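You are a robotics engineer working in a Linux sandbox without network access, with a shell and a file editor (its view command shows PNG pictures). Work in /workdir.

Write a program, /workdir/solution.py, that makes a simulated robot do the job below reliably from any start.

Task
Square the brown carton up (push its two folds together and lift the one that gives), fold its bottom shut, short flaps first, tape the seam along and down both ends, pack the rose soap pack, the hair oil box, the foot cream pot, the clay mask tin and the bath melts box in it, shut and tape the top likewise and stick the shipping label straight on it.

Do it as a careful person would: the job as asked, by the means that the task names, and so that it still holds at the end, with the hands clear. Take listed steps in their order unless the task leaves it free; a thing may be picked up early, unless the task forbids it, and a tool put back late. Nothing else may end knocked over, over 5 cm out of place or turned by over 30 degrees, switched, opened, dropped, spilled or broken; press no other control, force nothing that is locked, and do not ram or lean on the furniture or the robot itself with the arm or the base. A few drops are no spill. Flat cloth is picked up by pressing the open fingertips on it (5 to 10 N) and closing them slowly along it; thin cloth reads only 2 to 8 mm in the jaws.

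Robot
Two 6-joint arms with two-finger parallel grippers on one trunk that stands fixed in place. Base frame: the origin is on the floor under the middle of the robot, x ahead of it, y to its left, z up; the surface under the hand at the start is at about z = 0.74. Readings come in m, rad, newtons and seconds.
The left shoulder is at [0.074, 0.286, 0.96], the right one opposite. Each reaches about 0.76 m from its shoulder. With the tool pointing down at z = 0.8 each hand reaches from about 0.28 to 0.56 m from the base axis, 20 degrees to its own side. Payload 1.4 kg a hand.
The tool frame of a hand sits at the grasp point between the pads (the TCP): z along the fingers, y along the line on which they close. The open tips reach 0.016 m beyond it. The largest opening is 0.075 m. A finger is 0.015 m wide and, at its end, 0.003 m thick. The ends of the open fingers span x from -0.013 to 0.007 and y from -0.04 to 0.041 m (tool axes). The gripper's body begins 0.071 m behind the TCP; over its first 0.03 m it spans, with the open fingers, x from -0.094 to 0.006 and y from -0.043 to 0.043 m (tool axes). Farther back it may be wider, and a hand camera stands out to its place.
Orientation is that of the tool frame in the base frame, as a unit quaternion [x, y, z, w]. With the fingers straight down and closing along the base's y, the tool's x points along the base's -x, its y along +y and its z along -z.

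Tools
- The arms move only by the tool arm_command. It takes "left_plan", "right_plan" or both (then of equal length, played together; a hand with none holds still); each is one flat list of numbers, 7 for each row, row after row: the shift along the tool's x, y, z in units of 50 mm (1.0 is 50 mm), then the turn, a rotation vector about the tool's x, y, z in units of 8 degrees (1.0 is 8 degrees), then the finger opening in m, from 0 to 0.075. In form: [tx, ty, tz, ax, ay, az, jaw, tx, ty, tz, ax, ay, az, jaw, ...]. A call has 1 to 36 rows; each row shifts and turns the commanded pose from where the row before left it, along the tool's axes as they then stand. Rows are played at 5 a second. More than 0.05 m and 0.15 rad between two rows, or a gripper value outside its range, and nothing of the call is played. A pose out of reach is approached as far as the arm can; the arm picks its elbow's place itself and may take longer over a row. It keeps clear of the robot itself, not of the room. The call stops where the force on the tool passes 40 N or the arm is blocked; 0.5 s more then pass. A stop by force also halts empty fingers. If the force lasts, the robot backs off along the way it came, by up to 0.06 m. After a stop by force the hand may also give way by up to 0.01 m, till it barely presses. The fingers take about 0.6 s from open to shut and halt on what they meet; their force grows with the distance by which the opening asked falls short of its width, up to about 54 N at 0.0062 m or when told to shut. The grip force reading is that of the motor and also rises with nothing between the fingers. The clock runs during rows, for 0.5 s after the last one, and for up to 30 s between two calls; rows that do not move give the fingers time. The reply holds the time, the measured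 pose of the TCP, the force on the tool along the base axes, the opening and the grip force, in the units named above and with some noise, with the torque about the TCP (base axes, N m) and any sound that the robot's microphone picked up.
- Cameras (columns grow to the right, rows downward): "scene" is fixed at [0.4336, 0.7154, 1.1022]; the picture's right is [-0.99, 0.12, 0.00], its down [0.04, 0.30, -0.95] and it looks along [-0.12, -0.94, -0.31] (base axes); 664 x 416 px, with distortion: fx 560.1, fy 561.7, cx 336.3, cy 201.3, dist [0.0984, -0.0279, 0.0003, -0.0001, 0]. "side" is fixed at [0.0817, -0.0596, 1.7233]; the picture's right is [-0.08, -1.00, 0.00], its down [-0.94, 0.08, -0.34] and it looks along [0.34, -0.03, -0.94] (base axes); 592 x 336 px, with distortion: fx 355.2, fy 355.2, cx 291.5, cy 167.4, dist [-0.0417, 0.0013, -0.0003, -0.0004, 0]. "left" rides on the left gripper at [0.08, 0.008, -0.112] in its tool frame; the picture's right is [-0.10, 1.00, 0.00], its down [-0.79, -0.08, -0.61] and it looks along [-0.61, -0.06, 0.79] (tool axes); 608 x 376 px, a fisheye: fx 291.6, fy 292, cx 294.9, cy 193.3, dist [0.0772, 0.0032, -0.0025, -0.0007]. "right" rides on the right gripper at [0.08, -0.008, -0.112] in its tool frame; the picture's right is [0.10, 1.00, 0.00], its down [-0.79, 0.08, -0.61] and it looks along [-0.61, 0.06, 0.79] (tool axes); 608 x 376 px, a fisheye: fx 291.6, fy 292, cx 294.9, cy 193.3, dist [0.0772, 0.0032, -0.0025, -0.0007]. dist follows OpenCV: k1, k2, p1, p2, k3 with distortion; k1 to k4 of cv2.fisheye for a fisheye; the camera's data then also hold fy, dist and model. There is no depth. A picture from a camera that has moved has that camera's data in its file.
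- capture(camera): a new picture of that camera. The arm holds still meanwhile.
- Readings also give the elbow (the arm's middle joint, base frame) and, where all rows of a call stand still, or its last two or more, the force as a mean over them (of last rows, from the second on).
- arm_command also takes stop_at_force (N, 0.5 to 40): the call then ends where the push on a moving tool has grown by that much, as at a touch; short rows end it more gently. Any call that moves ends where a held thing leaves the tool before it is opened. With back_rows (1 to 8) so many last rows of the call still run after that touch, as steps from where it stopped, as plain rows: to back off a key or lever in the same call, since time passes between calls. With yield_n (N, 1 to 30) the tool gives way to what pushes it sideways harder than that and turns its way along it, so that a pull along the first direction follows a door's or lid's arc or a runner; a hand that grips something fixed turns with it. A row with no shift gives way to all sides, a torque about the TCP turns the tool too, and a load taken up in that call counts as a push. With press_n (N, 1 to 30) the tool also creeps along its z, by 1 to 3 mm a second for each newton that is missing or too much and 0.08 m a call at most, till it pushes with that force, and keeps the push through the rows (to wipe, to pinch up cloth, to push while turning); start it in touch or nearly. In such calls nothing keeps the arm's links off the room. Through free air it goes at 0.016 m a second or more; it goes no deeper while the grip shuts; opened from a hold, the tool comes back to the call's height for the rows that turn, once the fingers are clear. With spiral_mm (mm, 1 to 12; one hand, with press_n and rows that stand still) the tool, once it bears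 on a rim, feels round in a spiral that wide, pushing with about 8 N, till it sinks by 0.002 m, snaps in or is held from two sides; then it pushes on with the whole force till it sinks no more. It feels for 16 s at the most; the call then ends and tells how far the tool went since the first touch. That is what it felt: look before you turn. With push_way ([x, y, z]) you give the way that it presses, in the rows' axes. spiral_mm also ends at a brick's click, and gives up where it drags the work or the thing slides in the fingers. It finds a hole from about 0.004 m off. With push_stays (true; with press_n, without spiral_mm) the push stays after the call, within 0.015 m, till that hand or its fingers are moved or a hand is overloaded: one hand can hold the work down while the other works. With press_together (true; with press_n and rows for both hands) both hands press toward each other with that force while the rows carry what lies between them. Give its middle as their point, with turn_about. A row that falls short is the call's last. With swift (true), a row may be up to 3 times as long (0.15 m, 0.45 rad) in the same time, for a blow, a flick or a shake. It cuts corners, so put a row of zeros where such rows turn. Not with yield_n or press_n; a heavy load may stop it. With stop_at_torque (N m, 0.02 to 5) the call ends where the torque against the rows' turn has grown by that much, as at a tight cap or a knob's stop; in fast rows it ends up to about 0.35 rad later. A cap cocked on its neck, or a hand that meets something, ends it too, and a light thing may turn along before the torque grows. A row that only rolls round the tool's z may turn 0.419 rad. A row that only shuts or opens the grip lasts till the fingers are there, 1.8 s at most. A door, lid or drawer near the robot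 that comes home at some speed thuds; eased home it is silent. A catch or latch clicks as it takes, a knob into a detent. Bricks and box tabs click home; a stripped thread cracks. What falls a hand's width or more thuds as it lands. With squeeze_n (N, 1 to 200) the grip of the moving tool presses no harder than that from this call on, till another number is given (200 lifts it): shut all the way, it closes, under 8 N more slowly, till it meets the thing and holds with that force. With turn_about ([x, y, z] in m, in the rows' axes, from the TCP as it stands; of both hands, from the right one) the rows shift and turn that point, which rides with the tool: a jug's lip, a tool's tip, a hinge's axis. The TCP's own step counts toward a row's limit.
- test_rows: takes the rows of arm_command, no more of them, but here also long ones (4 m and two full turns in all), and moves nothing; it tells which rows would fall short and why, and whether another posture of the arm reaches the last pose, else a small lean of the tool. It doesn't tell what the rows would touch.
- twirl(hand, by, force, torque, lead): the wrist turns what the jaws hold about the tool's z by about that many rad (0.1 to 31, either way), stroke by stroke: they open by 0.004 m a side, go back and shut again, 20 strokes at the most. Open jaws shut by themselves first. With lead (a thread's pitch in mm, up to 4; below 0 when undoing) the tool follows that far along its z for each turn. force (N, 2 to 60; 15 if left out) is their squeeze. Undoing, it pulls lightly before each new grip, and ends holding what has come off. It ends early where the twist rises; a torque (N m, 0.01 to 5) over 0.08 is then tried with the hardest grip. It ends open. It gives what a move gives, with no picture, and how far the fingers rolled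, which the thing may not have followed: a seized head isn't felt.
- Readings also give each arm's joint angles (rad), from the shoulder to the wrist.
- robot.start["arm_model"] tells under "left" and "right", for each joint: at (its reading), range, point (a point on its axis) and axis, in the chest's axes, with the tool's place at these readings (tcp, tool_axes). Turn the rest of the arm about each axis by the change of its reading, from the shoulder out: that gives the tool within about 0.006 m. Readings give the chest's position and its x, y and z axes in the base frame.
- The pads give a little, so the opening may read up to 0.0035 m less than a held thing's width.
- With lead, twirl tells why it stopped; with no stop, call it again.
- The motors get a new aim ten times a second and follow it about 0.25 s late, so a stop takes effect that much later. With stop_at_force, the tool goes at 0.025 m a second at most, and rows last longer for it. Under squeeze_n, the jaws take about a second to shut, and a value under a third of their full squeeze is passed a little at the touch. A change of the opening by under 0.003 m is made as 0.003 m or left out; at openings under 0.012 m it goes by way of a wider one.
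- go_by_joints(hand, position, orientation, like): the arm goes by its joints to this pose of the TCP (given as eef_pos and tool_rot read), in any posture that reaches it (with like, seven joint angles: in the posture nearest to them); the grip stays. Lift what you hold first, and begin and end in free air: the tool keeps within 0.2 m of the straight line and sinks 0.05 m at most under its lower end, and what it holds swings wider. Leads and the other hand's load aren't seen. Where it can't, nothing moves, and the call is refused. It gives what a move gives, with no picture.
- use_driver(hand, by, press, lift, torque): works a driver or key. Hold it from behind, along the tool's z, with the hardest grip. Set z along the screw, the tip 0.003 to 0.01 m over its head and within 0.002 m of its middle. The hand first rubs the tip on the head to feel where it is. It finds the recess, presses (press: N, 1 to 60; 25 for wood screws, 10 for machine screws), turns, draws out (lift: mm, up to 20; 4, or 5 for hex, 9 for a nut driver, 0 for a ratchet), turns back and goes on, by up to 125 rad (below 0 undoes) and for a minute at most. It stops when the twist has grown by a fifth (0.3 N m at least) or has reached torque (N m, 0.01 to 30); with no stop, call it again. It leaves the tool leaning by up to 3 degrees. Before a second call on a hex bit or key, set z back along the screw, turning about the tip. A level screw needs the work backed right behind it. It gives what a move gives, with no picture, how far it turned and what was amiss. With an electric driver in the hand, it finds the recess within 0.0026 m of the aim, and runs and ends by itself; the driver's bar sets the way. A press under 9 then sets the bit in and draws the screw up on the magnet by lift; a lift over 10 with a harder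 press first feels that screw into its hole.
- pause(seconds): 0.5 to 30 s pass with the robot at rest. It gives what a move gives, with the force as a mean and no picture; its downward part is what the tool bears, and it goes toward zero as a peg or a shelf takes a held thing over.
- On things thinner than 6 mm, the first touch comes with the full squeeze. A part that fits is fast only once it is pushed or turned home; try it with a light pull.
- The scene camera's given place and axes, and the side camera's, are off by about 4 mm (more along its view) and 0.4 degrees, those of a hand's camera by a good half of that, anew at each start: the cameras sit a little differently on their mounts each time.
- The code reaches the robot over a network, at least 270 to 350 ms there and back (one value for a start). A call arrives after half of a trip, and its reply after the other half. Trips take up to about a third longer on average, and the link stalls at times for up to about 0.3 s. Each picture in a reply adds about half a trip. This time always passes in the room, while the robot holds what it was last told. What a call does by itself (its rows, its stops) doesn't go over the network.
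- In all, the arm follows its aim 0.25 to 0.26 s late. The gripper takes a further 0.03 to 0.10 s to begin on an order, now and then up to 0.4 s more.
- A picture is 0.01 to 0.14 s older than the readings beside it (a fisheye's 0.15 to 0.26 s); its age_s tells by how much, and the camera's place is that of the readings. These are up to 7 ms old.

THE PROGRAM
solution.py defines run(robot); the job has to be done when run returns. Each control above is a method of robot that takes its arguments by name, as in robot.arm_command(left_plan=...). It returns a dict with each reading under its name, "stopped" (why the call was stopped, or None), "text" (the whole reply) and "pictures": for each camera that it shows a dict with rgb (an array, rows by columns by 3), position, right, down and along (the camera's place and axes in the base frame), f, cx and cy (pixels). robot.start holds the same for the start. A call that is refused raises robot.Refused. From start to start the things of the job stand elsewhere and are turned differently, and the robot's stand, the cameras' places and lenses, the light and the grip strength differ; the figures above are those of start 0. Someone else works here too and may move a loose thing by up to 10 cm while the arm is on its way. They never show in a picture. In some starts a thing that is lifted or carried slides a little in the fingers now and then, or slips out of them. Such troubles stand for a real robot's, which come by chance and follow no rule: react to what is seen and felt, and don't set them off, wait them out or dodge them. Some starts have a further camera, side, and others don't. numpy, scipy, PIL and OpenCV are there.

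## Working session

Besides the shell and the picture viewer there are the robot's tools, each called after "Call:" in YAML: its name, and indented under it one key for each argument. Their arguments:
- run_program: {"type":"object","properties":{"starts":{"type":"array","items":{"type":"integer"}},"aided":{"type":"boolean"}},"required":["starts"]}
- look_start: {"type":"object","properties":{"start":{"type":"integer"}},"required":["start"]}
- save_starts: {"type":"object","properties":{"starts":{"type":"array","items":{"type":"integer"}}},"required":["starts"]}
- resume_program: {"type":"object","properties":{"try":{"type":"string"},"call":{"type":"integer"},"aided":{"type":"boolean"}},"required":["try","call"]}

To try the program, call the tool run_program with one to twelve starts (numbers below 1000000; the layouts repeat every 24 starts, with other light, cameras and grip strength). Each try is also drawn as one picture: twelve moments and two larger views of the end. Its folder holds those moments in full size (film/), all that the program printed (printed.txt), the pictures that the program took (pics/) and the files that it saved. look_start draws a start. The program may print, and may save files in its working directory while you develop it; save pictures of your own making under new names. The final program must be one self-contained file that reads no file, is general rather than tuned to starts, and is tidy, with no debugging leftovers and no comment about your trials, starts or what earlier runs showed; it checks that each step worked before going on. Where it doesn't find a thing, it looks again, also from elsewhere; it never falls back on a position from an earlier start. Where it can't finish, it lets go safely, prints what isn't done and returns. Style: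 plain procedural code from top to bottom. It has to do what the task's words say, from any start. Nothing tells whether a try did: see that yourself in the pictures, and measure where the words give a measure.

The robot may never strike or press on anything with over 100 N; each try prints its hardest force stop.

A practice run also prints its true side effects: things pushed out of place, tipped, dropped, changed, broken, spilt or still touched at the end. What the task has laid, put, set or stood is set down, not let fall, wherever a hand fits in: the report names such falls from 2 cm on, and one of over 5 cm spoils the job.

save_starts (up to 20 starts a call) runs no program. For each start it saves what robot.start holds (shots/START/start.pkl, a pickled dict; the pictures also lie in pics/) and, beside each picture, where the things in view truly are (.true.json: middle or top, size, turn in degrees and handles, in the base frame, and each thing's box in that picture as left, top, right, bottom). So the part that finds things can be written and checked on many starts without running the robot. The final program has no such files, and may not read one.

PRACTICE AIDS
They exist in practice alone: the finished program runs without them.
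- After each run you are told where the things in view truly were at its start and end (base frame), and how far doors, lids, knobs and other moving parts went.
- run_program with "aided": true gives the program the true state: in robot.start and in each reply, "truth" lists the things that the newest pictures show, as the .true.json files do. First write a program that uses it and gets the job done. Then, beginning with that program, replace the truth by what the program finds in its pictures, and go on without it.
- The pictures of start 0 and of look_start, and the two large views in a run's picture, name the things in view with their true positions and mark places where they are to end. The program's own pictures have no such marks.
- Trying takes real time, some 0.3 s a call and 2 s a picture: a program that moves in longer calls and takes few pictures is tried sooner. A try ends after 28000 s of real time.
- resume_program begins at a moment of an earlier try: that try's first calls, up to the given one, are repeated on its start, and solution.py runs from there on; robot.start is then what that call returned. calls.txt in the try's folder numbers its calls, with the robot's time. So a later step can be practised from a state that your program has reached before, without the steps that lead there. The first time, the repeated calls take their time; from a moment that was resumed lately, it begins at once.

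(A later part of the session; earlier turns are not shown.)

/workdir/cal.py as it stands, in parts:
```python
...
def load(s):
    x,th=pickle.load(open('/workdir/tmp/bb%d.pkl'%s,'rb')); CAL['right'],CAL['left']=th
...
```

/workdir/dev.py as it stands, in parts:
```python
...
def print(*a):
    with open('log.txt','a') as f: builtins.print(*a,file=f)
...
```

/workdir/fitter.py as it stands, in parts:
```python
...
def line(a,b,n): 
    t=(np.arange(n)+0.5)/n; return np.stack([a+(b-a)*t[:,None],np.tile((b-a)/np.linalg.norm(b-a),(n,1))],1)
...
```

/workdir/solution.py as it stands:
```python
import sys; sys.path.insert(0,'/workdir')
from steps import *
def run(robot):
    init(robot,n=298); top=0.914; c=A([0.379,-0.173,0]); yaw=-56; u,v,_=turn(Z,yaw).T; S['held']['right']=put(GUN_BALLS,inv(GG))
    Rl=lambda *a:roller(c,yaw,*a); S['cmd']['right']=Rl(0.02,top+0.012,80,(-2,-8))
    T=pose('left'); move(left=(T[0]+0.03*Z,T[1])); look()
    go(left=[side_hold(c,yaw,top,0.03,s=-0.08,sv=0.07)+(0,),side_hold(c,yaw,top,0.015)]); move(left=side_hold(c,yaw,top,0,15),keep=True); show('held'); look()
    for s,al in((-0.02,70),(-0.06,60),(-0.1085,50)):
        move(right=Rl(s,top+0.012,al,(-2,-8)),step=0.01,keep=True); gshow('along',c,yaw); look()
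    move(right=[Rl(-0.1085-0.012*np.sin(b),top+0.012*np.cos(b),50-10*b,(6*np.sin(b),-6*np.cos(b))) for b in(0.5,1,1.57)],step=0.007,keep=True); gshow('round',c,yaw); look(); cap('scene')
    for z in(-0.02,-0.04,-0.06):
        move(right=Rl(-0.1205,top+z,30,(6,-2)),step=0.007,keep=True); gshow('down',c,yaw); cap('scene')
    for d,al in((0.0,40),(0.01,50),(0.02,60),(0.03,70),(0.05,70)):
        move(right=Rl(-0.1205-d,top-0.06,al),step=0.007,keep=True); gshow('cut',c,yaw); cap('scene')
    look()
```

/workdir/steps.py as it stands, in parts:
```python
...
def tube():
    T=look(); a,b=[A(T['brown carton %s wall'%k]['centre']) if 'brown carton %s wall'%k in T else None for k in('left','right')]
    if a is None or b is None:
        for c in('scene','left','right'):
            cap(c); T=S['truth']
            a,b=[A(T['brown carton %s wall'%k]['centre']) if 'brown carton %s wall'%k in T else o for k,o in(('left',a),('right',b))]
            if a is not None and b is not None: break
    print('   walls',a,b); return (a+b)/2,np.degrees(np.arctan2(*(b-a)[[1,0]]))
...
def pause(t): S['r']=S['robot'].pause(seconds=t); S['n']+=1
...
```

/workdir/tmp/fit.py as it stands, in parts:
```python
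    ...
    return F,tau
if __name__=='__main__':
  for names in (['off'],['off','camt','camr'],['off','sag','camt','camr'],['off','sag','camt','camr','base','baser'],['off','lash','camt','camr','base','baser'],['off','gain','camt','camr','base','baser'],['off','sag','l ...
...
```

```bash
mkdir -p /workdir/src && cd /workdir/src && cat > p1_base.py <<'E'
"""Square up a flat carton, shut and tape it, pack it, seal it and label it.

Poses are 4 x 4 matrices in the base frame. Lengths are in metres, and angles
in degrees except for the joints.
"""
import itertools

import cv2
import numpy as np
from scipy.spatial.distance import cdist
from scipy.spatial.transform import Rotation

X, Y, Z = np.eye(3)
TABLE = 0.74
HANDS = ("left", "right")
OTHER = {"left": "right", "right": "left"}
SIDE = {"left": 1, "right": -1}
OPEN = 0.075

# What is known of the robot and of the room, kept up to date during the job.
S = {}


class Failed(Exception):
    """A step could not be done."""


# ------------------------------------------------------------------ geometry

def unit(v):
    v = np.asarray(v, float)
    return v / (np.linalg.norm(v, axis=-1, keepdims=True) + 1e-12)


def cos(degrees):
    return np.cos(np.radians(degrees))


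def sin(degrees):
    return np.sin(np.radians(degrees))


def wrap(degrees, period=360):
    return (degrees + period / 2) % period - period / 2


def turn(axis, degrees):
    k = np.cross(np.eye(3), unit(axis))
    a = np.asarray(degrees, float)[..., None, None]
    return np.eye(3) + sin(a) * k + (1 - cos(a)) * (k @ k)


def frame(p=(0, 0, 0), R=np.eye(3)):
    p = np.asarray(p, float)
    T = np.zeros(np.broadcast_shapes(p.shape[:-1], R.shape[:-2]) + (4, 4))
    T[..., :3, :3], T[..., :3, 3], T[..., 3, 3] = R, p, 1
    return T


def flat(x, y, yaw, z=0.0):
    """A level frame."""
    return frame(np.stack(np.broadcast_arrays(x, y, z), -1), turn(Z, yaw))


def heading(T):
    return np.degrees(np.arctan2(T[1, 0], T[0, 0]))


def nudge(six):
    """A frame from a shift and a rotation vector in degrees."""
    return frame(six[:3], Rotation.from_rotvec(np.radians(six[3:])).as_matrix())


def inverse(T):
    return np.linalg.inv(T)


def apply(T, points):
    return np.asarray(points) @ np.swapaxes(T[..., :3, :3], -1, -2) + (
        T[..., None, :3, 3] if np.ndim(points) > 1 else T[..., :3, 3])


def shifted(T, by):
    return frame(by) @ T


def turned(T, point, axis, degrees):
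    return frame(point, turn(axis, degrees)) @ frame(-np.asarray(point)) @ T


def apart(A, B):
    """Distance and angle between two poses."""
    angle = Rotation.from_matrix(A[:3, :3].T @ B[:3, :3]).magnitude()
    return np.linalg.norm(A[:3, 3] - B[:3, 3]), np.degrees(angle)


def blend(A, B, t):
    v = Rotation.from_matrix(A[:3, :3].T @ B[:3, :3]).as_rotvec()
    R = A[:3, :3] @ Rotation.from_rotvec(v * t).as_matrix()
    return frame(A[:3, 3] + (B[:3, 3] - A[:3, 3]) * t, R)


def pointing(z, x):
    """Tool axes with the fingers along z and the camera on the side of x."""
    z = unit(z)
    x = unit(x - z * np.dot(x, z))
    return np.c_[x, np.cross(z, x), z]


def tip_at(point, R, x=0.0, y=0.0):
    """The pose that puts the spot (x, y) of the fingers' end on a point."""
    return frame(point - R @ [x, y, 0.016], R)


def grid(*values):
    return np.array(list(itertools.product(*values)), float)


# ---------------------------------------------------------------- kinematics

LINKS = np.array([[0, 0, 0], [0.02, 0, 0], [0, 0, 0.264], [0.245, 0, 0.06],
                  [0.074, 0, 0], [0, 0, 0]])
LOWEST = np.array([-2.583, -1.536, 0.035, -1.536, 0.035, -2.059])
HIGHEST = np.array([3.019, 2.059, 3.054, 1.536, 3.107, 2.059])
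STIFFNESS = np.array([250, 280, 200, 16, 14.5, 8])
FLANGE = frame([0.1663, 0, -0.044], turn(Y, 90))


def arm_base(hand):
    return np.array([0.06, 0.3 * SIDE[hand], 0.96])


def chain(hand, q):
    """Tool pose, joint places and joint axes of the ideal arm."""
    side = SIDE[hand]
    angles = np.degrees(q) - [0, 0, 90, 0, 90, 0]
    p = arm_base(hand) + np.zeros(angles.shape[:-1] + (3,))
    R = turn(Z, 0 * angles[..., 0])
    places, axes = [], []
    for k, axis in enumerate((-side * Z, Y, Y, Y, side * Z, -side * X)):
        p = p + R @ LINKS[k]
        places.append(p)
        axes.append(R @ axis)
        R = R @ turn(axis, angles[..., k])
    return frame(p, R) @ FLANGE, np.stack(places, -2), np.stack(axes, -2)


def solve_arm(hand, T):
    """Joint angles of the ideal arm for a pose, and the stretch to spare."""
    side = SIDE[hand]
    x, z = T[..., :3, 0], T[..., :3, 2]
    wrist = (T @ inverse(FLANGE))[..., :3, 3] - arm_base(hand)
    out = unit(wrist * [1, 1, 0])
    pitch = np.arctan2(-z[..., 2], (z * out).sum(-1))
    pitch = np.where(pitch < -2, pitch + 2 * np.pi, pitch)
    swing = np.arcsin(np.clip((z * np.cross(Z, out)).sum(-1), -1, 1))
    down = -np.sin(pitch)[..., None] * out - np.cos(pitch)[..., None] * Z
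    roll = np.arctan2((np.cross(down, x) * z).sum(-1), (down * x).sum(-1))
    r = (wrist * out).sum(-1) - 0.02 - 0.074 * np.cos(pitch)
    h = wrist[..., 2] + 0.074 * np.sin(pitch)
    upper, fore = 0.264, np.hypot(0.245, 0.06)
    bend = np.arccos(np.clip(
        (r * r + h * h - upper ** 2 - fore ** 2) / (2 * upper * fore), -1, 1))
    shoulder = np.arctan2(r, h) - np.arctan2(
        fore * np.sin(bend), upper + fore * np.cos(bend))
    elbow = bend + np.arctan2(0.06, 0.245)
    q = np.stack([-side * np.arctan2(out[..., 1], out[..., 0]), shoulder, elbow,
                  pitch - shoulder - elbow + np.pi / 2, np.pi / 2 + side * swing,
                  -side * roll], -1)
    return q, upper + fore - np.hypot(r, h)


def joint_error(hand, q, fault):
    """How far the joints truly are from their readings: offset, sag and play."""
    T, places, axes = chain(hand, q)
    lumps = np.concatenate([(places[..., 1:4, :] + places[..., 2:5, :]) / 2,
                            places[..., 4:5, :],
                            apply(T, [[-0.03, 0, -0.09]])], -2)
    weights = 9.81 * np.triu(np.ones((5, 5))) * [1.4, 1.0, 0.45, 0.4, 0.7]
    lever = weights @ lumps - weights.sum(1)[:, None] * places[..., 1:, :]
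    torque = (np.cross(Z, lever) * axes[..., 1:, :]).sum(-1)
    error = np.zeros(np.shape(q)) + fault[:6]
    error[..., 1:] += fault[18:23] * torque + fault[23:28] * np.tanh(torque / 0.05)
    return np.radians(error)


def footing(hand, fault):
    return frame(arm_base(hand)) @ nudge(fault[6:12]) @ frame(-arm_base(hand))


def true_chain(hand, q, fault=None):
    """Where the tool and the joints truly are at these readings."""
    fault = S["fault"][hand] if fault is None else fault
    T, places, _ = chain(hand, q + joint_error(hand, q, fault))
    base = footing(hand, fault)
    return base @ T, apply(base, places)


def joints_for(hand, T):
    """The readings at which the tool truly has a pose, and the room left (rad)."""
    fault = S["fault"][hand]
    true, spare = solve_arm(hand, inverse(footing(hand, fault)) @ T)
    q = true - joint_error(hand, true, fault)
    low, high = np.minimum(q, true) - LOWEST, HIGHEST - np.maximum(q, true)
    return q, np.minimum(np.minimum(low, high).min(-1), 10 * spare)


def loaded(hand, T, force, point=None):
    """The pose to ask of the soft joints so that at T a point pushes with a force."""
    q = joints_for(hand, T)[0]
    at, places, axes = chain(hand, q)
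    point = apply(T, [0, 0, 0.016]) if point is None else point
    bent = chain(hand, q + np.cross(axes, point - places) @ force / STIFFNESS)[0]
    return T @ inverse(at) @ bent


E
cat > p2_world.py <<'E'
# -------------------------------------------------------- shapes and clearance
# The robot and what it holds are balls (x, y, z, radius), and the things of the
# room are blocks (frame, half sizes).

HALF_LENGTH, HALF_WIDTH, HALF_HEIGHT = 0.105, 0.075, 0.048
FLAP, BOARD = 0.075, 0.0035
WALLS = ("near", "right", "far", "left")
ROBOT_FRAME = [(frame([0, 0, 0.78]), np.array([0.15, 0.45, 0.10]))]


def block(x, y, z, T=np.eye(4)):
    """The block that spans three ranges in a frame."""
    spans = np.array([x, y, z], float)
    return T @ frame(spans.mean(1)), np.abs(spans[:, 1] - spans[:, 0]) / 2


def moved(T, blocks):
    return [(T @ F, half) for F, half in blocks]


def carton_blocks(shear=90, upper=(0, 0, 0, 0), lower=(0, 0, 0, 0)):
    """Walls and flaps about the carton's middle: x along it, z through the tube."""
    slant = np.array([cos(shear), sin(shear), 0])
    a, b = (HALF_LENGTH + BOARD / 2) * X, (HALF_WIDTH + BOARD / 2) * slant
    blocks = []
    for k, (middle, along) in enumerate(((-b, X), (a, slant), (b, -X), (-a, -slant))):
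        wall = frame(middle, np.c_[along, np.cross(Z, along), Z])
        half = (HALF_LENGTH, HALF_WIDTH)[k % 2]
        hinge = HALF_HEIGHT - 0.004 * (k % 2)
        thick = (-BOARD / 2, BOARD / 2)
        blocks.append(block((-half - BOARD, half + BOARD), thick, (-hinge, hinge), wall))
        half -= 0.003 * (k % 2)
        for up, angles in ((1, upper), (-1, lower)):
            fold = wall @ frame(up * hinge * Z, turn(X, -up * angles[k]))
            blocks.append(block((-half, half), thick, (0, up * FLAP), fold))
    return blocks


def rod(a, b, radius, end_radius=None):
    end_radius = end_radius or radius
    n = int(np.linalg.norm(np.subtract(b, a)) / min(radius, end_radius)) + 2
    return np.c_[np.linspace(a, b, n), np.linspace(radius, end_radius, n)]


def hand_balls(opening):
    """Fingers, gripper body and camera in the tool frame."""
    finger = np.vstack([rod((0, 0, 0.011), (0, 0.012, -0.055), 0.007, 0.014),
                        rod((-0.002, 0, 0.011), (-0.042, 0.008, -0.04), 0.007, 0.014),
                        rod((-0.042, 0.01, -0.045), (-0.08, 0.014, -0.06), 0.014),
                        rod((-0.02, 0.012, -0.055), (-0.04, 0.012, -0.055), 0.015)])
    finger[:, 1] += opening / 2
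    body = [rod((-0.074, y, -0.083), (-0.014, y, -0.083), 0.023)
            for y in (-0.025, 0, 0.025)]
    return np.vstack([finger, finger * [1, -1, 1, 1], *body,
                      rod((-0.044, 0, -0.11), (-0.044, 0, -0.18), 0.038),
                      rod((0, 0, -0.125), (0.07, 0, -0.122), 0.011),
                      [[0.085, 0, -0.119, 0.022]]])


def put(T, balls):
    places = apply(T, balls[:, :3])
    return np.concatenate([places, np.broadcast_to(balls[:, 3:], places[..., :1].shape)], -1)


def arm_balls(hand, q, opening=None, with_load=True):
    """All balls of an arm at joint readings q (one posture or many)."""
    T, places = true_chain(hand, q)
    own = hand_balls(max(S["jaw"][hand], width(hand)) if opening is None else opening)
    if with_load and S["held"][hand] is not None:
        own = np.vstack([own, S["held"][hand]])
    t = np.linspace(0, 1, 7)[:, None]
    links = np.concatenate([places[..., [k], :] * (1 - t) + places[..., [k + 1], :] * t
                            for k in (1, 2, 3)], -2)
    links = np.concatenate([links, np.full(links[..., :1].shape, 0.047)], -1)
    return np.concatenate([put(T, own), links], -2)


def block_gap(balls, blocks):
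    gap = np.full(balls.shape[:-2], 1.0)
    for T, half in blocks:
        out = np.abs((balls[..., :3] - T[:3, 3]) @ T[:3, :3]) - half
        away = np.linalg.norm(np.maximum(out, 0), axis=-1) + np.minimum(out.max(-1), 0)
        gap = np.minimum(gap, (away - balls[..., 3]).min(-1))
    return gap


def ball_gap(balls, others):
    each = balls.reshape(-1, 4)
    gaps = (cdist(each[:, :3], others[:, :3]) - others[:, 3]).min(1) - each[:, 3]
    return gaps.reshape(balls.shape[:-1]).min(-1)


def clearance(hand, q, opening=None, skip=()):
    """The gap between an arm and all that is not named in skip."""
    balls = arm_balls(hand, q, opening)
    blocks = [b for name, some in S["things"].items() if name not in skip for b in some]
    gap = block_gap(balls, blocks + ROBOT_FRAME)
    if "table" not in skip:
        gap = np.minimum(gap, (balls[..., 2] - balls[..., 3]).min(-1) - TABLE)
    if "arm" not in skip:
        gap = np.minimum(gap, ball_gap(balls, arm_balls(OTHER[hand], joints(OTHER[hand]))))
    return gap


def ease(hand, poses, opening=None, skip=()):
    """How comfortable each pose is, in metres of clearance or of reach."""
    q, room = joints_for(hand, np.asarray(poses))
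    return np.minimum(room * 0.1, clearance(hand, q, opening, skip))


def choose(hand, poses_of, options, opening=None, skip=(), enough=0.015):
    """The first option whose poses are all comfortable, or else the best one."""
    best, chosen = -np.inf, None
    for option in options:
        poses = np.array(poses_of(*option))
        if joints_for(hand, poses)[1].min() * 0.1 <= best:
            continue
        score = ease(hand, poses, opening, skip).min()
        if score > best + 0.001:
            best, chosen = score, tuple(option)
        if best >= enough:
            break
    #D log("choose", hand, poses_of.__name__, np.array(chosen), "ease %.3f" % best)
    return chosen, best


E
cat > p3_motion.py <<'E'
# -------------------------------------------------------------------- motion

def joints(hand):
    reading = S["reading"]
    T = frame(reading[hand + "_eef_pos"],
              Rotation.from_quat(reading[hand + "_tool_rot"]).as_matrix())
    return solve_arm(hand, T)[0]


def pose(hand):
    return true_chain(hand, joints(hand))[0]


def width(hand):
    return S["reading"][hand + "_width"]


def force(hand):
    return np.array(S["reading"][hand + "_force"])


def rebase(hand):
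    """Take the place where the arm stands as the place where it is told to be."""
    S["sent"][hand] = chain(hand, joints(hand))[0]
    S["aim"][hand] = pose(hand)
    S["trim"][hand] = np.zeros(6)


def note(reply):
    S["reading"] = reply
    S["heard"] += [line for line in reply["text"].splitlines() if line.startswith("heard")]


def play(paths, **options):
    """Run through joint readings, row by row. Tells whether all rows were played."""
    plans = {}
    for hand, path in paths.items():
        q = np.clip(np.array(path) + S["trim"][hand], LOWEST + 0.005, HIGHEST - 0.005)
        plans[hand] = []
        for T in chain(hand, q)[0]:
            step = inverse(S["sent"][hand]) @ T
            spin = Rotation.from_matrix(step[:3, :3]).as_rotvec(degrees=True)
            plans[hand].append([*step[:3, 3] / 0.05, *spin / 8, S["jaw"][hand]])
            S["sent"][hand] = T
    for first in range(0, len(path), 36):
        rows = {hand + "_plan": np.ravel(plan[first:first + 36]).tolist()
                for hand, plan in plans.items()}
        note(S["robot"].arm_command(**rows, **options))
        if S["reading"]["stopped"]:
            for hand in paths:
                rebase(hand)
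            return False
    return True


def move(left=None, right=None, step=0.025, **options):
    """Move one hand or both in straight lines through a pose or a list of poses."""
    ways = {hand: np.reshape(way, (-1, 4, 4))
            for hand, way in zip(HANDS, (left, right)) if way is not None}
    dense = {hand: [] for hand in ways}
    for goals in zip(*ways.values()):
        sizes = np.array([apart(S["aim"][h], T) for h, T in zip(ways, goals)])
        rows = int((sizes / [step, min(6, step * 400)]).max()) + 1
        for hand, T in zip(ways, goals):
            dense[hand] += [blend(S["aim"][hand], T, (k + 1) / rows) for k in range(rows)]
            S["aim"][hand] = T
    paths = {}
    for hand, poses in dense.items():
        q, room = joints_for(hand, np.array(poses))
        #D check_path(hand, q, room)
        if room.min() < -0.25:
            for each in ways:
                rebase(each)
            raise Failed("a place is out of reach of the %s arm" % hand)
        paths[hand] = np.clip(q, LOWEST, HIGHEST)
    return play(paths, **options)


def settle(*hands, within=0.0015):
    """In free air, trim the joints' aims until the hands are where they should be."""
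    for _ in range(2):
        paths = {}
        for hand in hands:
            distance, angle = apart(pose(hand), S["aim"][hand])
            if distance > within or angle > 1.2:
                q = joints_for(hand, S["aim"][hand])[0]
                trim = S["trim"][hand] + 0.8 * (q - joints(hand))
                S["trim"][hand] = np.clip(trim, -0.04, 0.04)
                paths[hand] = [q, q]
        if paths:
            play(paths)


def go(hand, way, **options):
    """Move in straight lines to a free place and arrive there exactly."""
    done = move(**{hand: way}, **options)
    if done:
        settle(hand)
    return done


def slide(hand, by, **options):
    return move(**{hand: shifted(S["aim"][hand], by)}, **options)


def grip(hand, opening, **options):
    S["jaw"][hand] = opening
    note(S["robot"].arm_command(**{hand + "_plan": [0.0] * 6 + [opening]}, **options))
    if S["reading"]["stopped"]:
        rebase(hand)


def wait(seconds):
    note(S["robot"].pause(seconds=seconds))


def joint_line(a, b):
    """Postures from a to b, close enough together to be rows."""
    n = int((np.abs(b - a) @ [0.6, 0.6, 0.5, 0.3, 0.22, 0.1]) / 0.04) + 1
    return np.linspace(a, b, max(n, int(np.abs(b - a).sum() / 0.13) + 1) + 1)[1:]


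def plan(hand, start, goal, opening, skip):
    """Corner postures of a free way, found by growing a tree from each end."""
    ends = np.array([start, goal])
    tight = clearance(hand, ends, opening, skip) - 0.003

    def free(a, b):
        q = joint_line(a, b)
        needed = (tight + 0.04 * cdist(q, ends)).min(1)
        return (clearance(hand, q, opening, skip) > np.minimum(needed, 0.025)).all()

    def way_back(tree, k):
        return [] if k is None else [tree[k][0]] + way_back(tree, tree[k][1])

    def nearest(tree, q):
        return int(cdist([q], [node for node, _ in tree]).argmin())

    random = np.random.default_rng(0)
    trees = [[(start, None)], [(goal, None)]]
    way = [start, goal] if free(start, goal) else None
    for k in range(1500):
        if way:
            break
        mine, theirs = trees[k % 2], trees[1 - k % 2]
        middle = start + (goal - start) * random.random() - [0, 0.15, 0.1, 0, 0, 0]
        sample = np.clip(random.normal(middle, 0.3 + k / 1500), LOWEST + 0.05, HIGHEST - 0.05)
        sample[2] = max(sample[2], 0.4)
        i = nearest(mine, sample)
        towards = sample - mine[i][0]
        q = mine[i][0] + towards * min(1, random.uniform(0.1, 0.8) / np.linalg.norm(towards))
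        if free(mine[i][0], q):
            mine.append((q, i))
            j = nearest(theirs, q)
            if free(q, theirs[j][0]):
                way = way_back(mine, len(mine) - 1)[::-1] + way_back(theirs, j)
                way = way[::-1] if k % 2 else way
    if not way:
        raise Failed("no free way for the %s arm" % hand)
    corners = [0]
    while corners[-1] < len(way) - 1:
        i = corners[-1]
        corners.append(next(j for j in range(len(way) - 1, i, -1)
                            if j == i + 1 or free(way[i], way[j])))
    return [way[i] for i in corners]


def travel(hand, goal, opening=None, skip=(), exact=True):
    """Go round everything to a pose in free air."""
    end, room = joints_for(hand, goal)
    if room < -0.1:
        raise Failed("a place is out of reach of the %s arm" % hand)
    widest = max(width(hand), S["jaw"][hand], opening or 0)
    if opening is not None:
        S["jaw"][hand] = opening
    for _ in range(3):
        start = joints_for(hand, S["aim"][hand])[0]
        corners = plan(hand, start, np.clip(end, LOWEST, HIGHEST), widest, skip)
        path = [q for a, b in zip(corners, corners[1:]) for q in (*joint_line(a, b), b)]
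        S["aim"][hand] = goal
        #D log("travel", hand, len(corners), "corners", len(path), "rows")
        if play({hand: path}):
            if exact:
                settle(hand)
            return
        slide(hand, 0.02 * Z)
    raise Failed("the %s arm is held up on its way" % hand)


def park(hand):
    """Take a hand out of the way and out of the pictures."""
    T = frame([0.24, 0.42 * SIDE[hand], 1.03], pointing([0.3, 0.1 * SIDE[hand], -1], -X))
    if apart(S["aim"][hand], T)[0] > 0.02:
        travel(hand, T, exact=False)


def begin(robot):
    S.clear()
    S.update(robot=robot, reading=robot.start, heard=[], things={}, places={},
             sent={}, aim={}, trim={}, mount={}, fixed={}, white={},
             fault={hand: np.zeros(28) for hand in HANDS},
             jaw=dict.fromkeys(HANDS, OPEN), held=dict.fromkeys(HANDS))
    for hand in HANDS:
        rebase(hand)
        S["mount"][hand] = inverse(pose(hand)) @ given_frame(robot.start["pictures"][hand])


E
cat ../gen_poses.py; python3 - <<'E'
import pickle
r=pickle.load(open('/workdir/shots/3/start.pkl','rb')); print({k:v for k,v in r['pictures']['left'].items() if k!='rgb'}); print(r['left_eef_pos'],r['left_tool_rot'])
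for s in range(24):
    r=pickle.load(open('/workdir/shots/%d/start.pkl'%s,'rb')); print(s,[round(v,2) for v in r['left_eef_pos']],[round(v,2) for v in r['right_eef_pos']],[round(v,2) for v in r['pictures']['scene']['position']],r['pictures']['scene']['rgb'].shape[:2],round(r['pictures']['scene']['f']),r['pictures']['left']['rgb'].shape[:2],round(r['pictures']['left']['f']),r['pictures']['left']['model']) if s%3==0 else 0
E
```

```text
import pickle,sys
from kin import *; from model import *
rng=np.random.default_rng(1)
out={}
for s in (3,0,6):
    st=pickle.load(open('shots/%d/start.pkl'%s,'rb')); T=truth(s); E=flat_edges(T['brown carton']['centre'],T['brown carton']['yaw'])
    pts=np.array([e[0] for e in E]+[(e[0]+e[1])/2 for e in E]); cx=T['brown carton']['centre'][0]
    for h in('right','left'):
        cam=dict(st['pictures'][h]); p0=np.array(st[h+'_eef_pos']); R0=Rot.from_quat(st[h+'_tool_rot']).as_matrix()
        mp=R0.T@(cam['position']-p0); mR=camR(cam)@R0
        H=np.vstack(hand_parts(0.0)); L=[]
        while len(L)<18:
            q=rng.uniform(LIM[:,0]+0.1,LIM[:,1]-0.1); q[0]=rng.uniform(-0.5,1.0) if h=='right' else rng.uniform(0.3,1.2)
            p,R=fk(h,q); W=p+H@R.T
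            if W[:,2].min()<0.85 or W[:,0].min()<0.22 or W[:,0].max()>cx+0.24 or p[2]>1.1 or R[2,2]>0.05 or abs(p[1]+0.15)>0.4: continue
            if np.abs(ik(h,p,R)[0]-q).max()>0.01: continue
            cam['position']=p+R@mp; cam['right'],cam['down'],cam['along']=mR@R.T
            uv=project(cam,pts); vis=(uv[:,0]>5)&(uv[:,0]<600)&(uv[:,1]>5)&(uv[:,1]<290)&~(uv[:,1]>150+1.7*np.abs(uv[:,0]-297))
            if vis.mean()<0.7: continue
            L.append((q,p,R))
        cur=np.delete(st[h+'_joint angles'],2); O=[]
        while L:
            k=int(np.argmin([np.abs(l[0]-cur).sum() for l in L])); O.append(L.pop(k)); cur=O[-1][0]
        out[s,h]=O; print(s,h,np.round(np.std([o[0] for o in O],0),2))
pickle.dump(out,open('tmp/poses.pkl','wb'))
{'position': array([0.1714, 0.4761, 1.1282]), 'right': array([0.0884, 0.9961, 0.0075]), 'down': array([ 0.7885, -0.0746,  0.6105]), 'along': array([ 0.6087, -0.048 , -0.792 ]), 'f': 291.6, 'cx': 294.9, 'cy': 193.3, 'fy': 292.0, 'dist': array([ 0.0772,  0.0032, -0.0025, -0.0007]), 'model': 'fisheye', 'age_s': 0.226}
[0.2505, 0.4693, 1.0146] [-0.004, 1.0, 0.003, 0.0]
0 [0.27, 0.04, 0.96] [0.33, -0.21, 0.96] [np.float64(0.43), np.float64(0.72), np.float64(1.1)] (416, 664) 560 (376, 608) 292 fisheye
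3 [0.25, 0.47, 1.01] [0.26, -0.09, 1.01] [np.float64(0.09), np.float64(0.89), np.float64(1.11)] (416, 664) 560 (376, 608) 292 fisheye
6 [0.27, 0.45, 0.95] [0.31, -0.13, 1.01] [np.float64(-0.1), np.float64(-0.65), np.float64(1.2)] (416, 664) 528 (376, 608) 292 fisheye
9 [0.32, 0.11, 0.96] [0.3, -0.14, 0.98] [np.float64(0.01), np.float64(-0.79), np.float64(1.12)] (416, 664) 560 (376, 608) 292 fisheye
12 [0.28, 0.43, 0.98] [0.3, -0.15, 0.99] [np.float64(0.02), np.float64(-0.82), np.float64(1.15)] (416, 664) 560 (376, 608) 292 fisheye
15 [0.27, 0.07, 0.99] [0.3, -0.15, 1.0] [np.float64(0.75), np.float64(-0.79), np.float64(1.13)] (416, 664) 521 (376, 608) 292 fisheye
18 [0.3, 0.39, 0.95] [0.3, -0.26, 0.96] [np.float64(-0.12), np.float64(-0.85), np.float64(1.08)] (416, 664) 560 (376, 608) 292 fisheye
21 [0.23, 0.49, 1.03] [0.26, -0.08, 1.01] [np.float64(-0.09), np.float64(0.84), np.float64(1.12)] (416, 664) 560 (376, 608) 292 fisheye
```

```bash
cd /workdir && cat > src/p4_vision.py <<'E'
# ------------------------------------------------------------------ pictures

def given_frame(shot):
    R = np.array([shot["right"], shot["down"], shot["along"]], float).T
    return frame(shot["position"], Rotation.from_matrix(R).as_matrix())


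def camera_frame(pic, fault):
    """Where a camera truly was, given the faults of its arm or of its stand."""
    if pic["name"] in HANDS:
        tool = true_chain(pic["name"], pic["q"], fault)[0]
        return tool @ S["mount"][pic["name"]] @ nudge(fault[12:18])
    return pic["given"] @ nudge(fault)


def project(pic, points, T=None):
    T = pic["T"] if T is None else T
    seen = (points - T[:3, 3]) @ T[:3, :3]
    k = pic["dist"]
    if pic["model"] == "fisheye":
        r = np.hypot(seen[..., 0], seen[..., 1]) + 1e-12
        t = np.arctan2(r, seen[..., 2])
        scale = t * np.polyval([*k[::-1], 1], np.minimum(t * t, 2.5)) / r
        x, y = seen[..., 0] * scale, seen[..., 1] * scale
    else:
        depth = np.maximum(seen[..., 2], 1e-3)
        a, b = seen[..., 0] / depth, seen[..., 1] / depth
        r2 = np.minimum(a * a + b * b, 1.5)
        scale = np.polyval([k[4], k[1], k[0], 1], r2)
        x = a * scale + 2 * k[2] * a * b + k[3] * (r2 + 2 * a * a)
        y = b * scale + 2 * k[3] * a * b + k[2] * (r2 + 2 * b * b)
    return np.stack([pic["f"] * x + pic["cx"], pic["fy"] * y + pic["cy"]], -1)


def sight_lines(pic, pixels):
    """Directions through pixels, in the camera's axes."""
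    K = np.array([[pic["f"], 0, pic["cx"]], [0, pic["fy"], pic["cy"]], [0, 0, 1]])
    lens = cv2.fisheye if pic["model"] == "fisheye" else cv2
    plain = lens.undistortPoints(np.reshape(pixels, (-1, 1, 2)).astype(float), K, pic["dist"])
    return unit(np.c_[plain[:, 0], np.ones(len(plain))])


def develop(pic):
    """Place the camera by the present calibration, and blot out the robot."""
    name = pic["name"]
    pic["T"] = camera_frame(pic, S["fault"].get(name, np.zeros(6)))
    pic["eye"] = pic["T"][:3, 3]
    pic["free"] = np.ones(pic["rgb"].shape[:2], np.uint8)
    for hand, (q, opening) in pic["arms"].items():
        balls = arm_balls(hand, q, opening, with_load=False)
        balls = balls if pic["held"][hand] is None else np.vstack(
            [balls, put(true_chain(hand, q)[0], pic["held"][hand])])
        balls[:, 3] += 0.002 if hand == name else 0.007
        rays = balls[:, :3] - pic["eye"]
        balls = balls[unit(rays) @ pic["T"][:3, 2] > 0.2]
        rays = balls[:, :3] - pic["eye"]
        across = unit(np.cross(rays, pic["T"][:3, 1]))
        rim = sum(wave(np.arange(0, 360, 30))[:, None] * side[:, None]
                  for wave, side in ((cos, across), (sin, unit(np.cross(rays, across)))))
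        outlines = project(pic, balls[:, None, :3] + 1.05 * balls[:, None, 3:] * rim)
        for outline in outlines[np.linalg.norm(rays, axis=1) > 1.5 * balls[:, 3]]:
            cv2.fillConvexPoly(pic["free"], outline.clip(-9999, 9999).astype(np.int32), 0)
    logs = np.log(cv2.GaussianBlur(pic["rgb"].astype(np.float32), (0, 0), 0.7) + 8)
    pic["tone"] = logs @ np.float32([[1 / 3, 1, 0], [1 / 3, -1, 1], [1 / 3, 0, -1]])
    return pic


def snap(name):
    """A new picture. Its tone holds brightness, redness and yellowness as logarithms."""
    shot = S["robot"].capture(camera=name)["pictures"][name]
    pic = {key: shot[key] for key in ("rgb", "f", "cx", "cy")}
    pic.update(name=name, given=given_frame(shot), fy=shot.get("fy", shot["f"]),
               model=shot.get("model"), dist=np.array(shot.get("dist", np.zeros(5)), float),
               arms={hand: (joints(hand), width(hand)) for hand in HANDS},
               held=dict(S["held"]))
    if name in HANDS:
        pic["q"] = solve_arm(name, pic["given"] @ inverse(S["mount"][name]))[0]
    #D keep_pic(pic)
    return develop(pic)


def fixed_cameras():
    return [name for name in S["robot"].start["pictures"] if name not in HANDS]


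E
cat > src/dev.py <<'E'
# ---- development aids
import builtins, pickle, os, time, json
np.set_printoptions(precision=3, suppress=True, linewidth=200)
D = dict(n=0, pics=[], truth={}, quiet=False)
def log(*a):
    if D.get('stdout'): builtins.print(*a)
    elif not D['quiet']:
        with open('log.txt', 'a') as f: builtins.print(*a, file=f)
def show(tag=''):
    log('[%d] %s t=%.0f' % (D['n'], tag, S['reading']['t']), *['| %s %d %d %d F %d %d %d w%.1f' % (h[0], *np.round(pose(h)[:3, 3] * 1000), *np.round(force(h)), width(h) * 1000) for h in HANDS])
def keep_pic(pic):
    pic['n'] = D['n']; pic['truth'] = dict(D['truth']); pic['tag'] = '%d %s' % (D['n'], pic['name'])
    D['pics'].append({k: v for k, v in pic.items() if k not in ('tone', 'free')})
def check_path(hand, q, room):
    if room.min() < 0: log('   UNREACHABLE', hand, np.round(np.degrees(q[room.argmin()])), '%.2f' % room.min())
    g = ball_gap(arm_balls(hand, q[-1:]), arm_balls(OTHER[hand], joints_for(OTHER[hand], S['aim'][OTHER[hand]])[0])).min()
    if g < 0.005: log('   CLOSE arms %.3f' % g)
class Proxy:
    def __init__(s, r): s.r = r; s.start = r.start; s.Refused = r.Refused; s.take(r.start)
    def take(s, r):
        if 'truth' in r: D['truth'] = {t['name']: t for t in r['truth']}; D.setdefault('seen', {}).update(D['truth'])
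    def __getattr__(s, name):
        def f(**kw):
            r = getattr(s.r, name)(**kw); D['n'] += 1
            if name == 'capture': s.take(r)
            if r.get('stopped'): log('   [%d] STOPPED' % D['n'], r['stopped'][:100])
            h = [l for l in r.get('text', '').splitlines() if l.startswith('heard')]
            if h: log('   [%d]' % D['n'], *h)
            return r
        return f
def save_pics():
    pickle.dump((D['pics'], {k: v for k, v in S.items() if k != 'robot'}), open('pics.pkl', 'wb'))
def mark(name):
    log('== %s at call %d t=%.0f' % (name, D['n'], S['reading']['t']))
    pickle.dump(({k: v for k, v in S.items() if k != 'robot'}, {k: v for k, v in D.items() if k != 'pics'}), open('mark_%s.pkl' % name, 'wb'))
def restore(robot, folder, name):
    s, d = pickle.load(open('%s/mark_%s.pkl' % (folder, name), 'rb')); S.clear(); S.update(s); D.update(d); S['robot'] = Proxy(robot)
def start_no():
    return int(os.getcwd().split('start')[-1].split('_')[0])
E
cat > build.py <<'E'
"""build.py final | build.py EXP [text to add] | imported: load()"""
import sys,glob,re,os
os.chdir(os.path.dirname(os.path.abspath(__file__)))
def parts(): return ''.join(open(f).read() for f in sorted(glob.glob('src/p*.py')))
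def dev(): return re.sub(r'#D ','',parts())+'\n'+open('src/dev.py').read()
open('lib.py','w').write(dev())
if __name__=='__main__':
    a=sys.argv[1:]
    if a and a[0]=='final': open('solution.py','w').write(re.sub(r'^ *#D .*\n','',parts(),flags=re.M).rstrip()+'\n')
    elif a: open('solution.py','w').write(dev()+'\n'+open(a[0]).read()+'\n'+'\n'.join(a[1:])+'\n')
E
python3 build.py; cat > tmp/design.py <<'E'
import sys; sys.path.insert(0,'/workdir')
from lib import *
import types
st=pickle.load(open('shots/3/start.pkl','rb')); begin(types.SimpleNamespace(start=st)); rng=np.random.default_rng(0)
SD=np.r_[[0.7]*3,[3]*3,[0.012]*3,0.7,0.7,0.01,[0.002]*3,[0.25]*3,0.1,0.2,0.5,1,1,[0.3]*5]
def jac(h,q,cam):
    f=lambda x:true_chain(h,q,x)[0]@(S['mount'][h]@nudge(x[12:18]) if cam else frame([0,0,0.016]))
    T=f(np.zeros(28)); J=[]
    for e in np.diag(SD)*0.01:
        U=f(e); J.append(np.c_[(U-T)[:,:3,3]/0.0015,Rotation.from_matrix(U[:,:3,:3]@T[:,:3,:3].transpose(0,2,1)).as_rotvec(degrees=True)/0.25]*100)
    return np.transpose(J,(1,2,0))
for h in HANDS:
    q=rng.uniform(LOWEST+0.12,HIGHEST-0.12,(1500000,6)); q[:,0]=rng.uniform(-0.6,1.3,len(q)); q[:,1]=rng.uniform(-0.5,1.8,len(q)); q=q[q[:,2]>0.45]
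    T=chain(h,q)[0]; p=T[:,:3,3]
    w=q[(p[:,0]>0.27)&(p[:,0]<0.58)&(np.abs(p[:,1]-(0.0 if h=='left' else -0.28))<0.2)&(p[:,2]>0.75)&(p[:,2]<0.98)&(T[:,2,2]<-0.25)&(T[:,0,2]>-0.3)][:400]
    ok=(p[:,0]>0.2)&(p[:,0]<0.55)&(p[:,2]>0.87)&(p[:,2]<1.1)&(T[:,2,2]<-0.05)&(np.abs(p[:,1]+0.1)<0.4); q,T=q[ok],T[ok]
    C=T@S['mount'][h]; pts=grid(np.linspace(0.27,0.57,5),np.linspace(-0.38,0.0,6),[0.74]); pic=dict(st['pictures'][h])
    vis=[]
    for c in C:
        uv=project(pic,pts,c); vis.append(((uv[:,0]>5)&(uv[:,0]<600)&(uv[:,1]>5)&(uv[:,1]<300)&~(uv[:,1]>160+1.5*np.abs(uv[:,0]-297))).mean())
    ok=(np.array(vis)>0.72)&(np.linalg.norm(C[:,:3,3]-[0.42,-0.19,0.74],axis=1)<0.5); q=q[ok]
    B=arm_balls(h,q,0.0); ok=((B[...,2]-B[...,3]).min(1)>0.86)&(block_gap(B,ROBOT_FRAME)>0.04)&((B[...,0]+B[...,3]-0.5*(B[...,2]-0.74)).max(1)<0.51)&((B[...,0]-B[...,3])[:,:-21].min(1)>0.15)&((B[...,1]*SIDE[h]).min(1)>-0.25)&(np.abs(solve_arm(h,chain(h,q)[0])[0]-q).max(1)<1e-4); q=q[ok][:3000]
    J=jac(h,q,True); I=np.einsum('nki,nkj->nij',J,J); W=jac(h,w,False)[:,:3]*1.5; M=np.einsum('nki,nkj->ij',W,W)/len(w)
    for n in(6,8,10):
        pick=list(range(n))
        for it in range(3):
            for k in range(n):
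                A=np.eye(28)+sum(I[i] for j,i in enumerate(pick) if j!=k); sc=np.einsum('nij,ji->n',np.linalg.inv(A+I),M); pick[k]=sc.argmin()
        print(h,len(q),len(w),n,'rms mm',sc.min()**0.5)
    cur=joints_for(h,frame([0.24,0.42*SIDE[h],1.03],pointing([0.3,0.1*SIDE[h],-1],-X)))[0]; L=[q[i] for i in pick]; O=[]
    while L: k=int(np.argmin([np.abs(l-cur).sum() for l in L])); cur=L.pop(k); O.append(cur)
    print(np.round(np.degrees(O)).astype(int).tolist())
E
python3 tmp/design.py
```

```text
Traceback (most recent call last):
  File "/workdir/tmp/design.py", line 28, in <module>
    A=np.eye(28)+sum(I[i] for j,i in enumerate(pick) if j!=k); sc=np.einsum('nij,ji->n',np.linalg.inv(A+I),M); pick[k]=sc.argmin()
                 ~~~^^^^^^^^^^^^^^^^^^^^^^^^^^^^^^^^^^^^^^^^^
  File "/workdir/tmp/design.py", line 28, in <genexpr>
    A=np.eye(28)+sum(I[i] for j,i in enumerate(pick) if j!=k); sc=np.einsum('nij,ji->n',np.linalg.inv(A+I),M); pick[k]=sc.argmin()
                     ~^^^
IndexError: index 1 is out of bounds for axis 0 with size 0
```

```bash
cd /workdir && python3 - <<'E'
s=open('tmp/design.py').read()
s=s.replace("ok=(np.array(vis)>0.72)&(np.linalg.norm(C[:,:3,3]-[0.42,-0.19,0.74],axis=1)<0.5); q=q[ok]","ok=(np.array(vis)>0.68)&(np.linalg.norm(C[:,:3,3]-[0.42,-0.19,0.74],axis=1)<0.55); print(len(q),ok.sum()); q=q[ok]")
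s=s.replace("((B[...,0]+B[...,3]-0.5*(B[...,2]-0.74)).max(1)<0.51)&((B[...,0]-B[...,3])[:,:-21].min(1)>0.15)&((B[...,1]*SIDE[h]).min(1)>-0.25)","((B[...,0]+B[...,3]-0.5*(B[...,2]-0.74)).max(1)<0.51)&((B[...,0]-B[...,3])[:,:-21].min(1)>0.12)&((B[...,1]*SIDE[h]).min(1)>-0.25)")
s=s.replace("J=jac(h,q,True)","print((B[...,2]-B[...,3]).min(1).max(),block_gap(B,ROBOT_FRAME).max(),len(q)); J=jac(h,q,True)")
open('tmp/design.py','w').write(s)
E
python3 tmp/design.py 2>&1 | head -3
```

```text
103413 16117
0.9129999999999999 0.03299999999999993 0
Traceback (most recent call last):
```

```bash
cd /workdir && sed -i 's/block_gap(B,ROBOT_FRAME)>0.04/block_gap(B,ROBOT_FRAME)>0.03/' tmp/design.py; python3 tmp/design.py
```

```text
103413 16117
0.9129999999999999 0.03299999999999993 3000
left 3000 400 6 rms mm 1.88543932607357
left 3000 400 8 rms mm 1.5680666429459789
left 3000 400 10 rms mm 1.377074317714306
[[8, 30, 129, 73, 19, 45], [0, 26, 158, -77, 16, 68], [15, 44, 123, -71, 28, -98], [13, 57, 48, 72, 32, -81], [74, 47, 71, 79, 132, -79], [68, 49, 65, 60, 140, -106], [62, 46, 65, 75, 120, 67], [27, 69, 26, 57, 53, 104], [42, -27, 149, -21, 77, 111], [52, -27, 164, -36, 130, -38]]
137905 12846
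0.9129999999999999 0.03299999999999993 3000
right 3000 400 6 rms mm 1.96760319748933
right 3000 400 8 rms mm 1.669698265341863
right 3000 400 10 rms mm 1.4950056442218262
[[-8, -28, 138, 64, 95, 54], [-22, -8, 168, -26, 32, 57], [-20, 11, 166, -54, 29, -104], [-20, 11, 166, -54, 29, -104], [-22, -19, 125, 14, 49, -93], [-17, 54, 44, 79, 86, -75], [-3, 58, 47, 79, 46, 58], [54, 40, 97, 68, 151, 39], [71, 37, 102, -5, 168, 108], [68, 31, 114, 77, 145, -96]]
```

```bash
cd /workdir && mkdir -p exp && cat > src/p6_survey.py <<'E'
# ------------------------------------------------------- survey and calibration

# Postures (degrees) that look at the table and show up the faults of each joint.
SURVEY = {
    "left": [[8, 30, 129, 73, 19, 45], [0, 26, 158, -77, 16, 68], [15, 44, 123, -71, 28, -98],
             [13, 57, 48, 72, 32, -81], [27, 69, 26, 57, 53, 104], [62, 46, 65, 75, 120, 67],
             [74, 47, 71, 79, 132, -79], [68, 49, 65, 60, 140, -106],
             [52, -27, 164, -36, 130, -38], [42, -27, 149, -21, 77, 111]],
    "right": [[-8, -28, 138, 64, 95, 54], [-22, -8, 168, -26, 32, 57], [-20, 11, 166, -54, 29, -104],
              [-22, -19, 125, 14, 49, -93], [-17, 54, 44, 79, 86, -75], [-3, 58, 47, 79, 46, 58],
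              [54, 40, 97, 68, 151, 39], [71, 37, 102, -5, 168, 108], [68, 31, 114, 77, 145, -96],
              [20, 0, 110, 50, 95, 0]]}


def card_stand(foot):
    """Room kept for the instruction card that leans at the back of the table."""
    return [block((0, 0.3), (-0.7, 0.3), (0, 0.32), frame([foot, 0, TABLE], turn(Y, 27)))]


def survey_pictures():
    S["things"] = {"unseen": [block((0.15, 0.9), (-0.8, 0.8), (TABLE, 0.83))],
                   "stand": card_stand(0.53)}
    for hand in HANDS:
        park(hand)
    pics = [snap(name) for name in fixed_cameras()]
    for hand in HANDS:
        for q in np.radians(SURVEY[hand]):
            travel(hand, true_chain(hand, q)[0], exact=False)
            pics.append(snap(hand))
        park(hand)
    return pics


E
cat > exp/survey.py <<'E'
def run(robot):
    begin(Proxy(robot)); t=time.time(); survey_pictures(); show('%.0f s'%(time.time()-t)); save_pics()
E
cat > tmp/fake.py <<'E'
import numpy as np, pickle
from scipy.spatial.transform import Rotation
class Fake:
    class Refused(Exception): pass
    def __init__(s,n):
        s.start=pickle.load(open('/workdir/shots/%d/start.pkl'%n,'rb')); s.r=dict(s.start); s.r.update(stopped=None,text=''); s.rows=0
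    def arm_command(s,**kw):
        s.r=dict(s.r)
        for h in('left','right'):
            if h+'_plan' in kw:
                p=np.array(s.r[h+'_eef_pos']); R=Rotation.from_quat(s.r[h+'_tool_rot']); P=np.reshape(kw[h+'_plan'],(-1,7))
                for row in P:
                    assert np.linalg.norm(row[:3])<=1 and np.linalg.norm(row[3:6])*8<=8.59,row
                    p=p+R.apply(row[:3]*0.05); R=R*Rotation.from_rotvec(row[3:6]*8,degrees=True)
                s.r[h+'_eef_pos']=p; s.r[h+'_tool_rot']=R.as_quat(); s.r[h+'_width']=row[6]
        s.r['t']+=len(P)*0.2+0.9; return s.r
    def pause(s,seconds): return s.r
    def capture(s,camera): return s.start
E
python3 build.py exp/survey.py; python3 - <<'E'
import sys; sys.path[:0]=['/workdir','/workdir/tmp']
import lib,time; from fake import Fake
lib.D['stdout']=1
for s in(0,3):
    lib.begin(lib.Proxy(Fake(s))); t=time.time(); lib.survey_pictures(); lib.show(time.time()-t); lib.D['stdout']=0; lib.D['quiet']=1
E
```

```text
travel left 2 corners 40 rows
travel right 2 corners 27 rows
travel left 2 corners 39 rows
travel left 4 corners 50 rows
travel left 4 corners 42 rows
travel left 5 corners 74 rows
travel left 4 corners 41 rows
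travel left 3 corners 38 rows
travel left 3 corners 35 rows
travel left 2 corners 11 rows
travel left 2 corners 64 rows
travel left 2 corners 34 rows
travel left 2 corners 51 rows
travel right 2 corners 24 rows
travel right 3 corners 38 rows
travel right 4 corners 42 rows
travel right 2 corners 30 rows
travel right 2 corners 52 rows
travel right 3 corners 42 rows
travel right 4 corners 51 rows
travel right 4 corners 38 rows
travel right 4 corners 53 rows
travel right 2 corners 36 rows
travel right 2 corners 25 rows
[63] 1.9009768962860107 t=232 | l 240 420 1030 F 0 0 1 w75.0 | r 240 -420 1030 F 0 1 1 w75.0
```

```bash
cd /workdir && python3 - <<'E'
s=open('src/p3_motion.py').read()
a=s.index('def joint_line'); b=s.index('def plan(')
s=s[:a]+'''def joint_line(hand, a, b):
    """Postures from a to b, close enough together to be rows."""
    steps = np.diff(chain(hand, np.linspace(a, b, 21))[0], axis=0)
    shift = np.linalg.norm(steps[:, :3, 3], axis=1).max()
    spin = np.linalg.norm(steps[:, :3, :3], axis=(1, 2)).max() / np.sqrt(2)
    rows = max(20 * shift / 0.035, 20 * spin / 0.135, np.abs(b - a).max() / 0.13)
    return np.linspace(a, b, int(rows) + 2)[1:]


'''+s[b:].replace('joint_line(a, b)','joint_line(hand, a, b)')
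open('src/p3_motion.py','w').write(s)
E
python3 build.py exp/survey.py; python3 - <<'E'
import sys; sys.path[:0]=['/workdir','/workdir/tmp']
import lib,time; from fake import Fake
lib.D['quiet']=1
for s in range(0,24,3):
    lib.begin(lib.Proxy(Fake(s))); t=time.time(); lib.survey_pictures(); print(lib.S['reading']['t'],time.time()-t)
E
```

```text
128.79999999999995 2.3045761585235596
127.39999999999998 1.9950523376464844
126.99999999999997 1.9750840663909912
128.59999999999997 2.234583616256714
126.99999999999997 2.205789804458618
128.79999999999995 1.2937498092651367
126.19999999999997 2.094341993331909
127.39999999999998 1.6607332229614258
```

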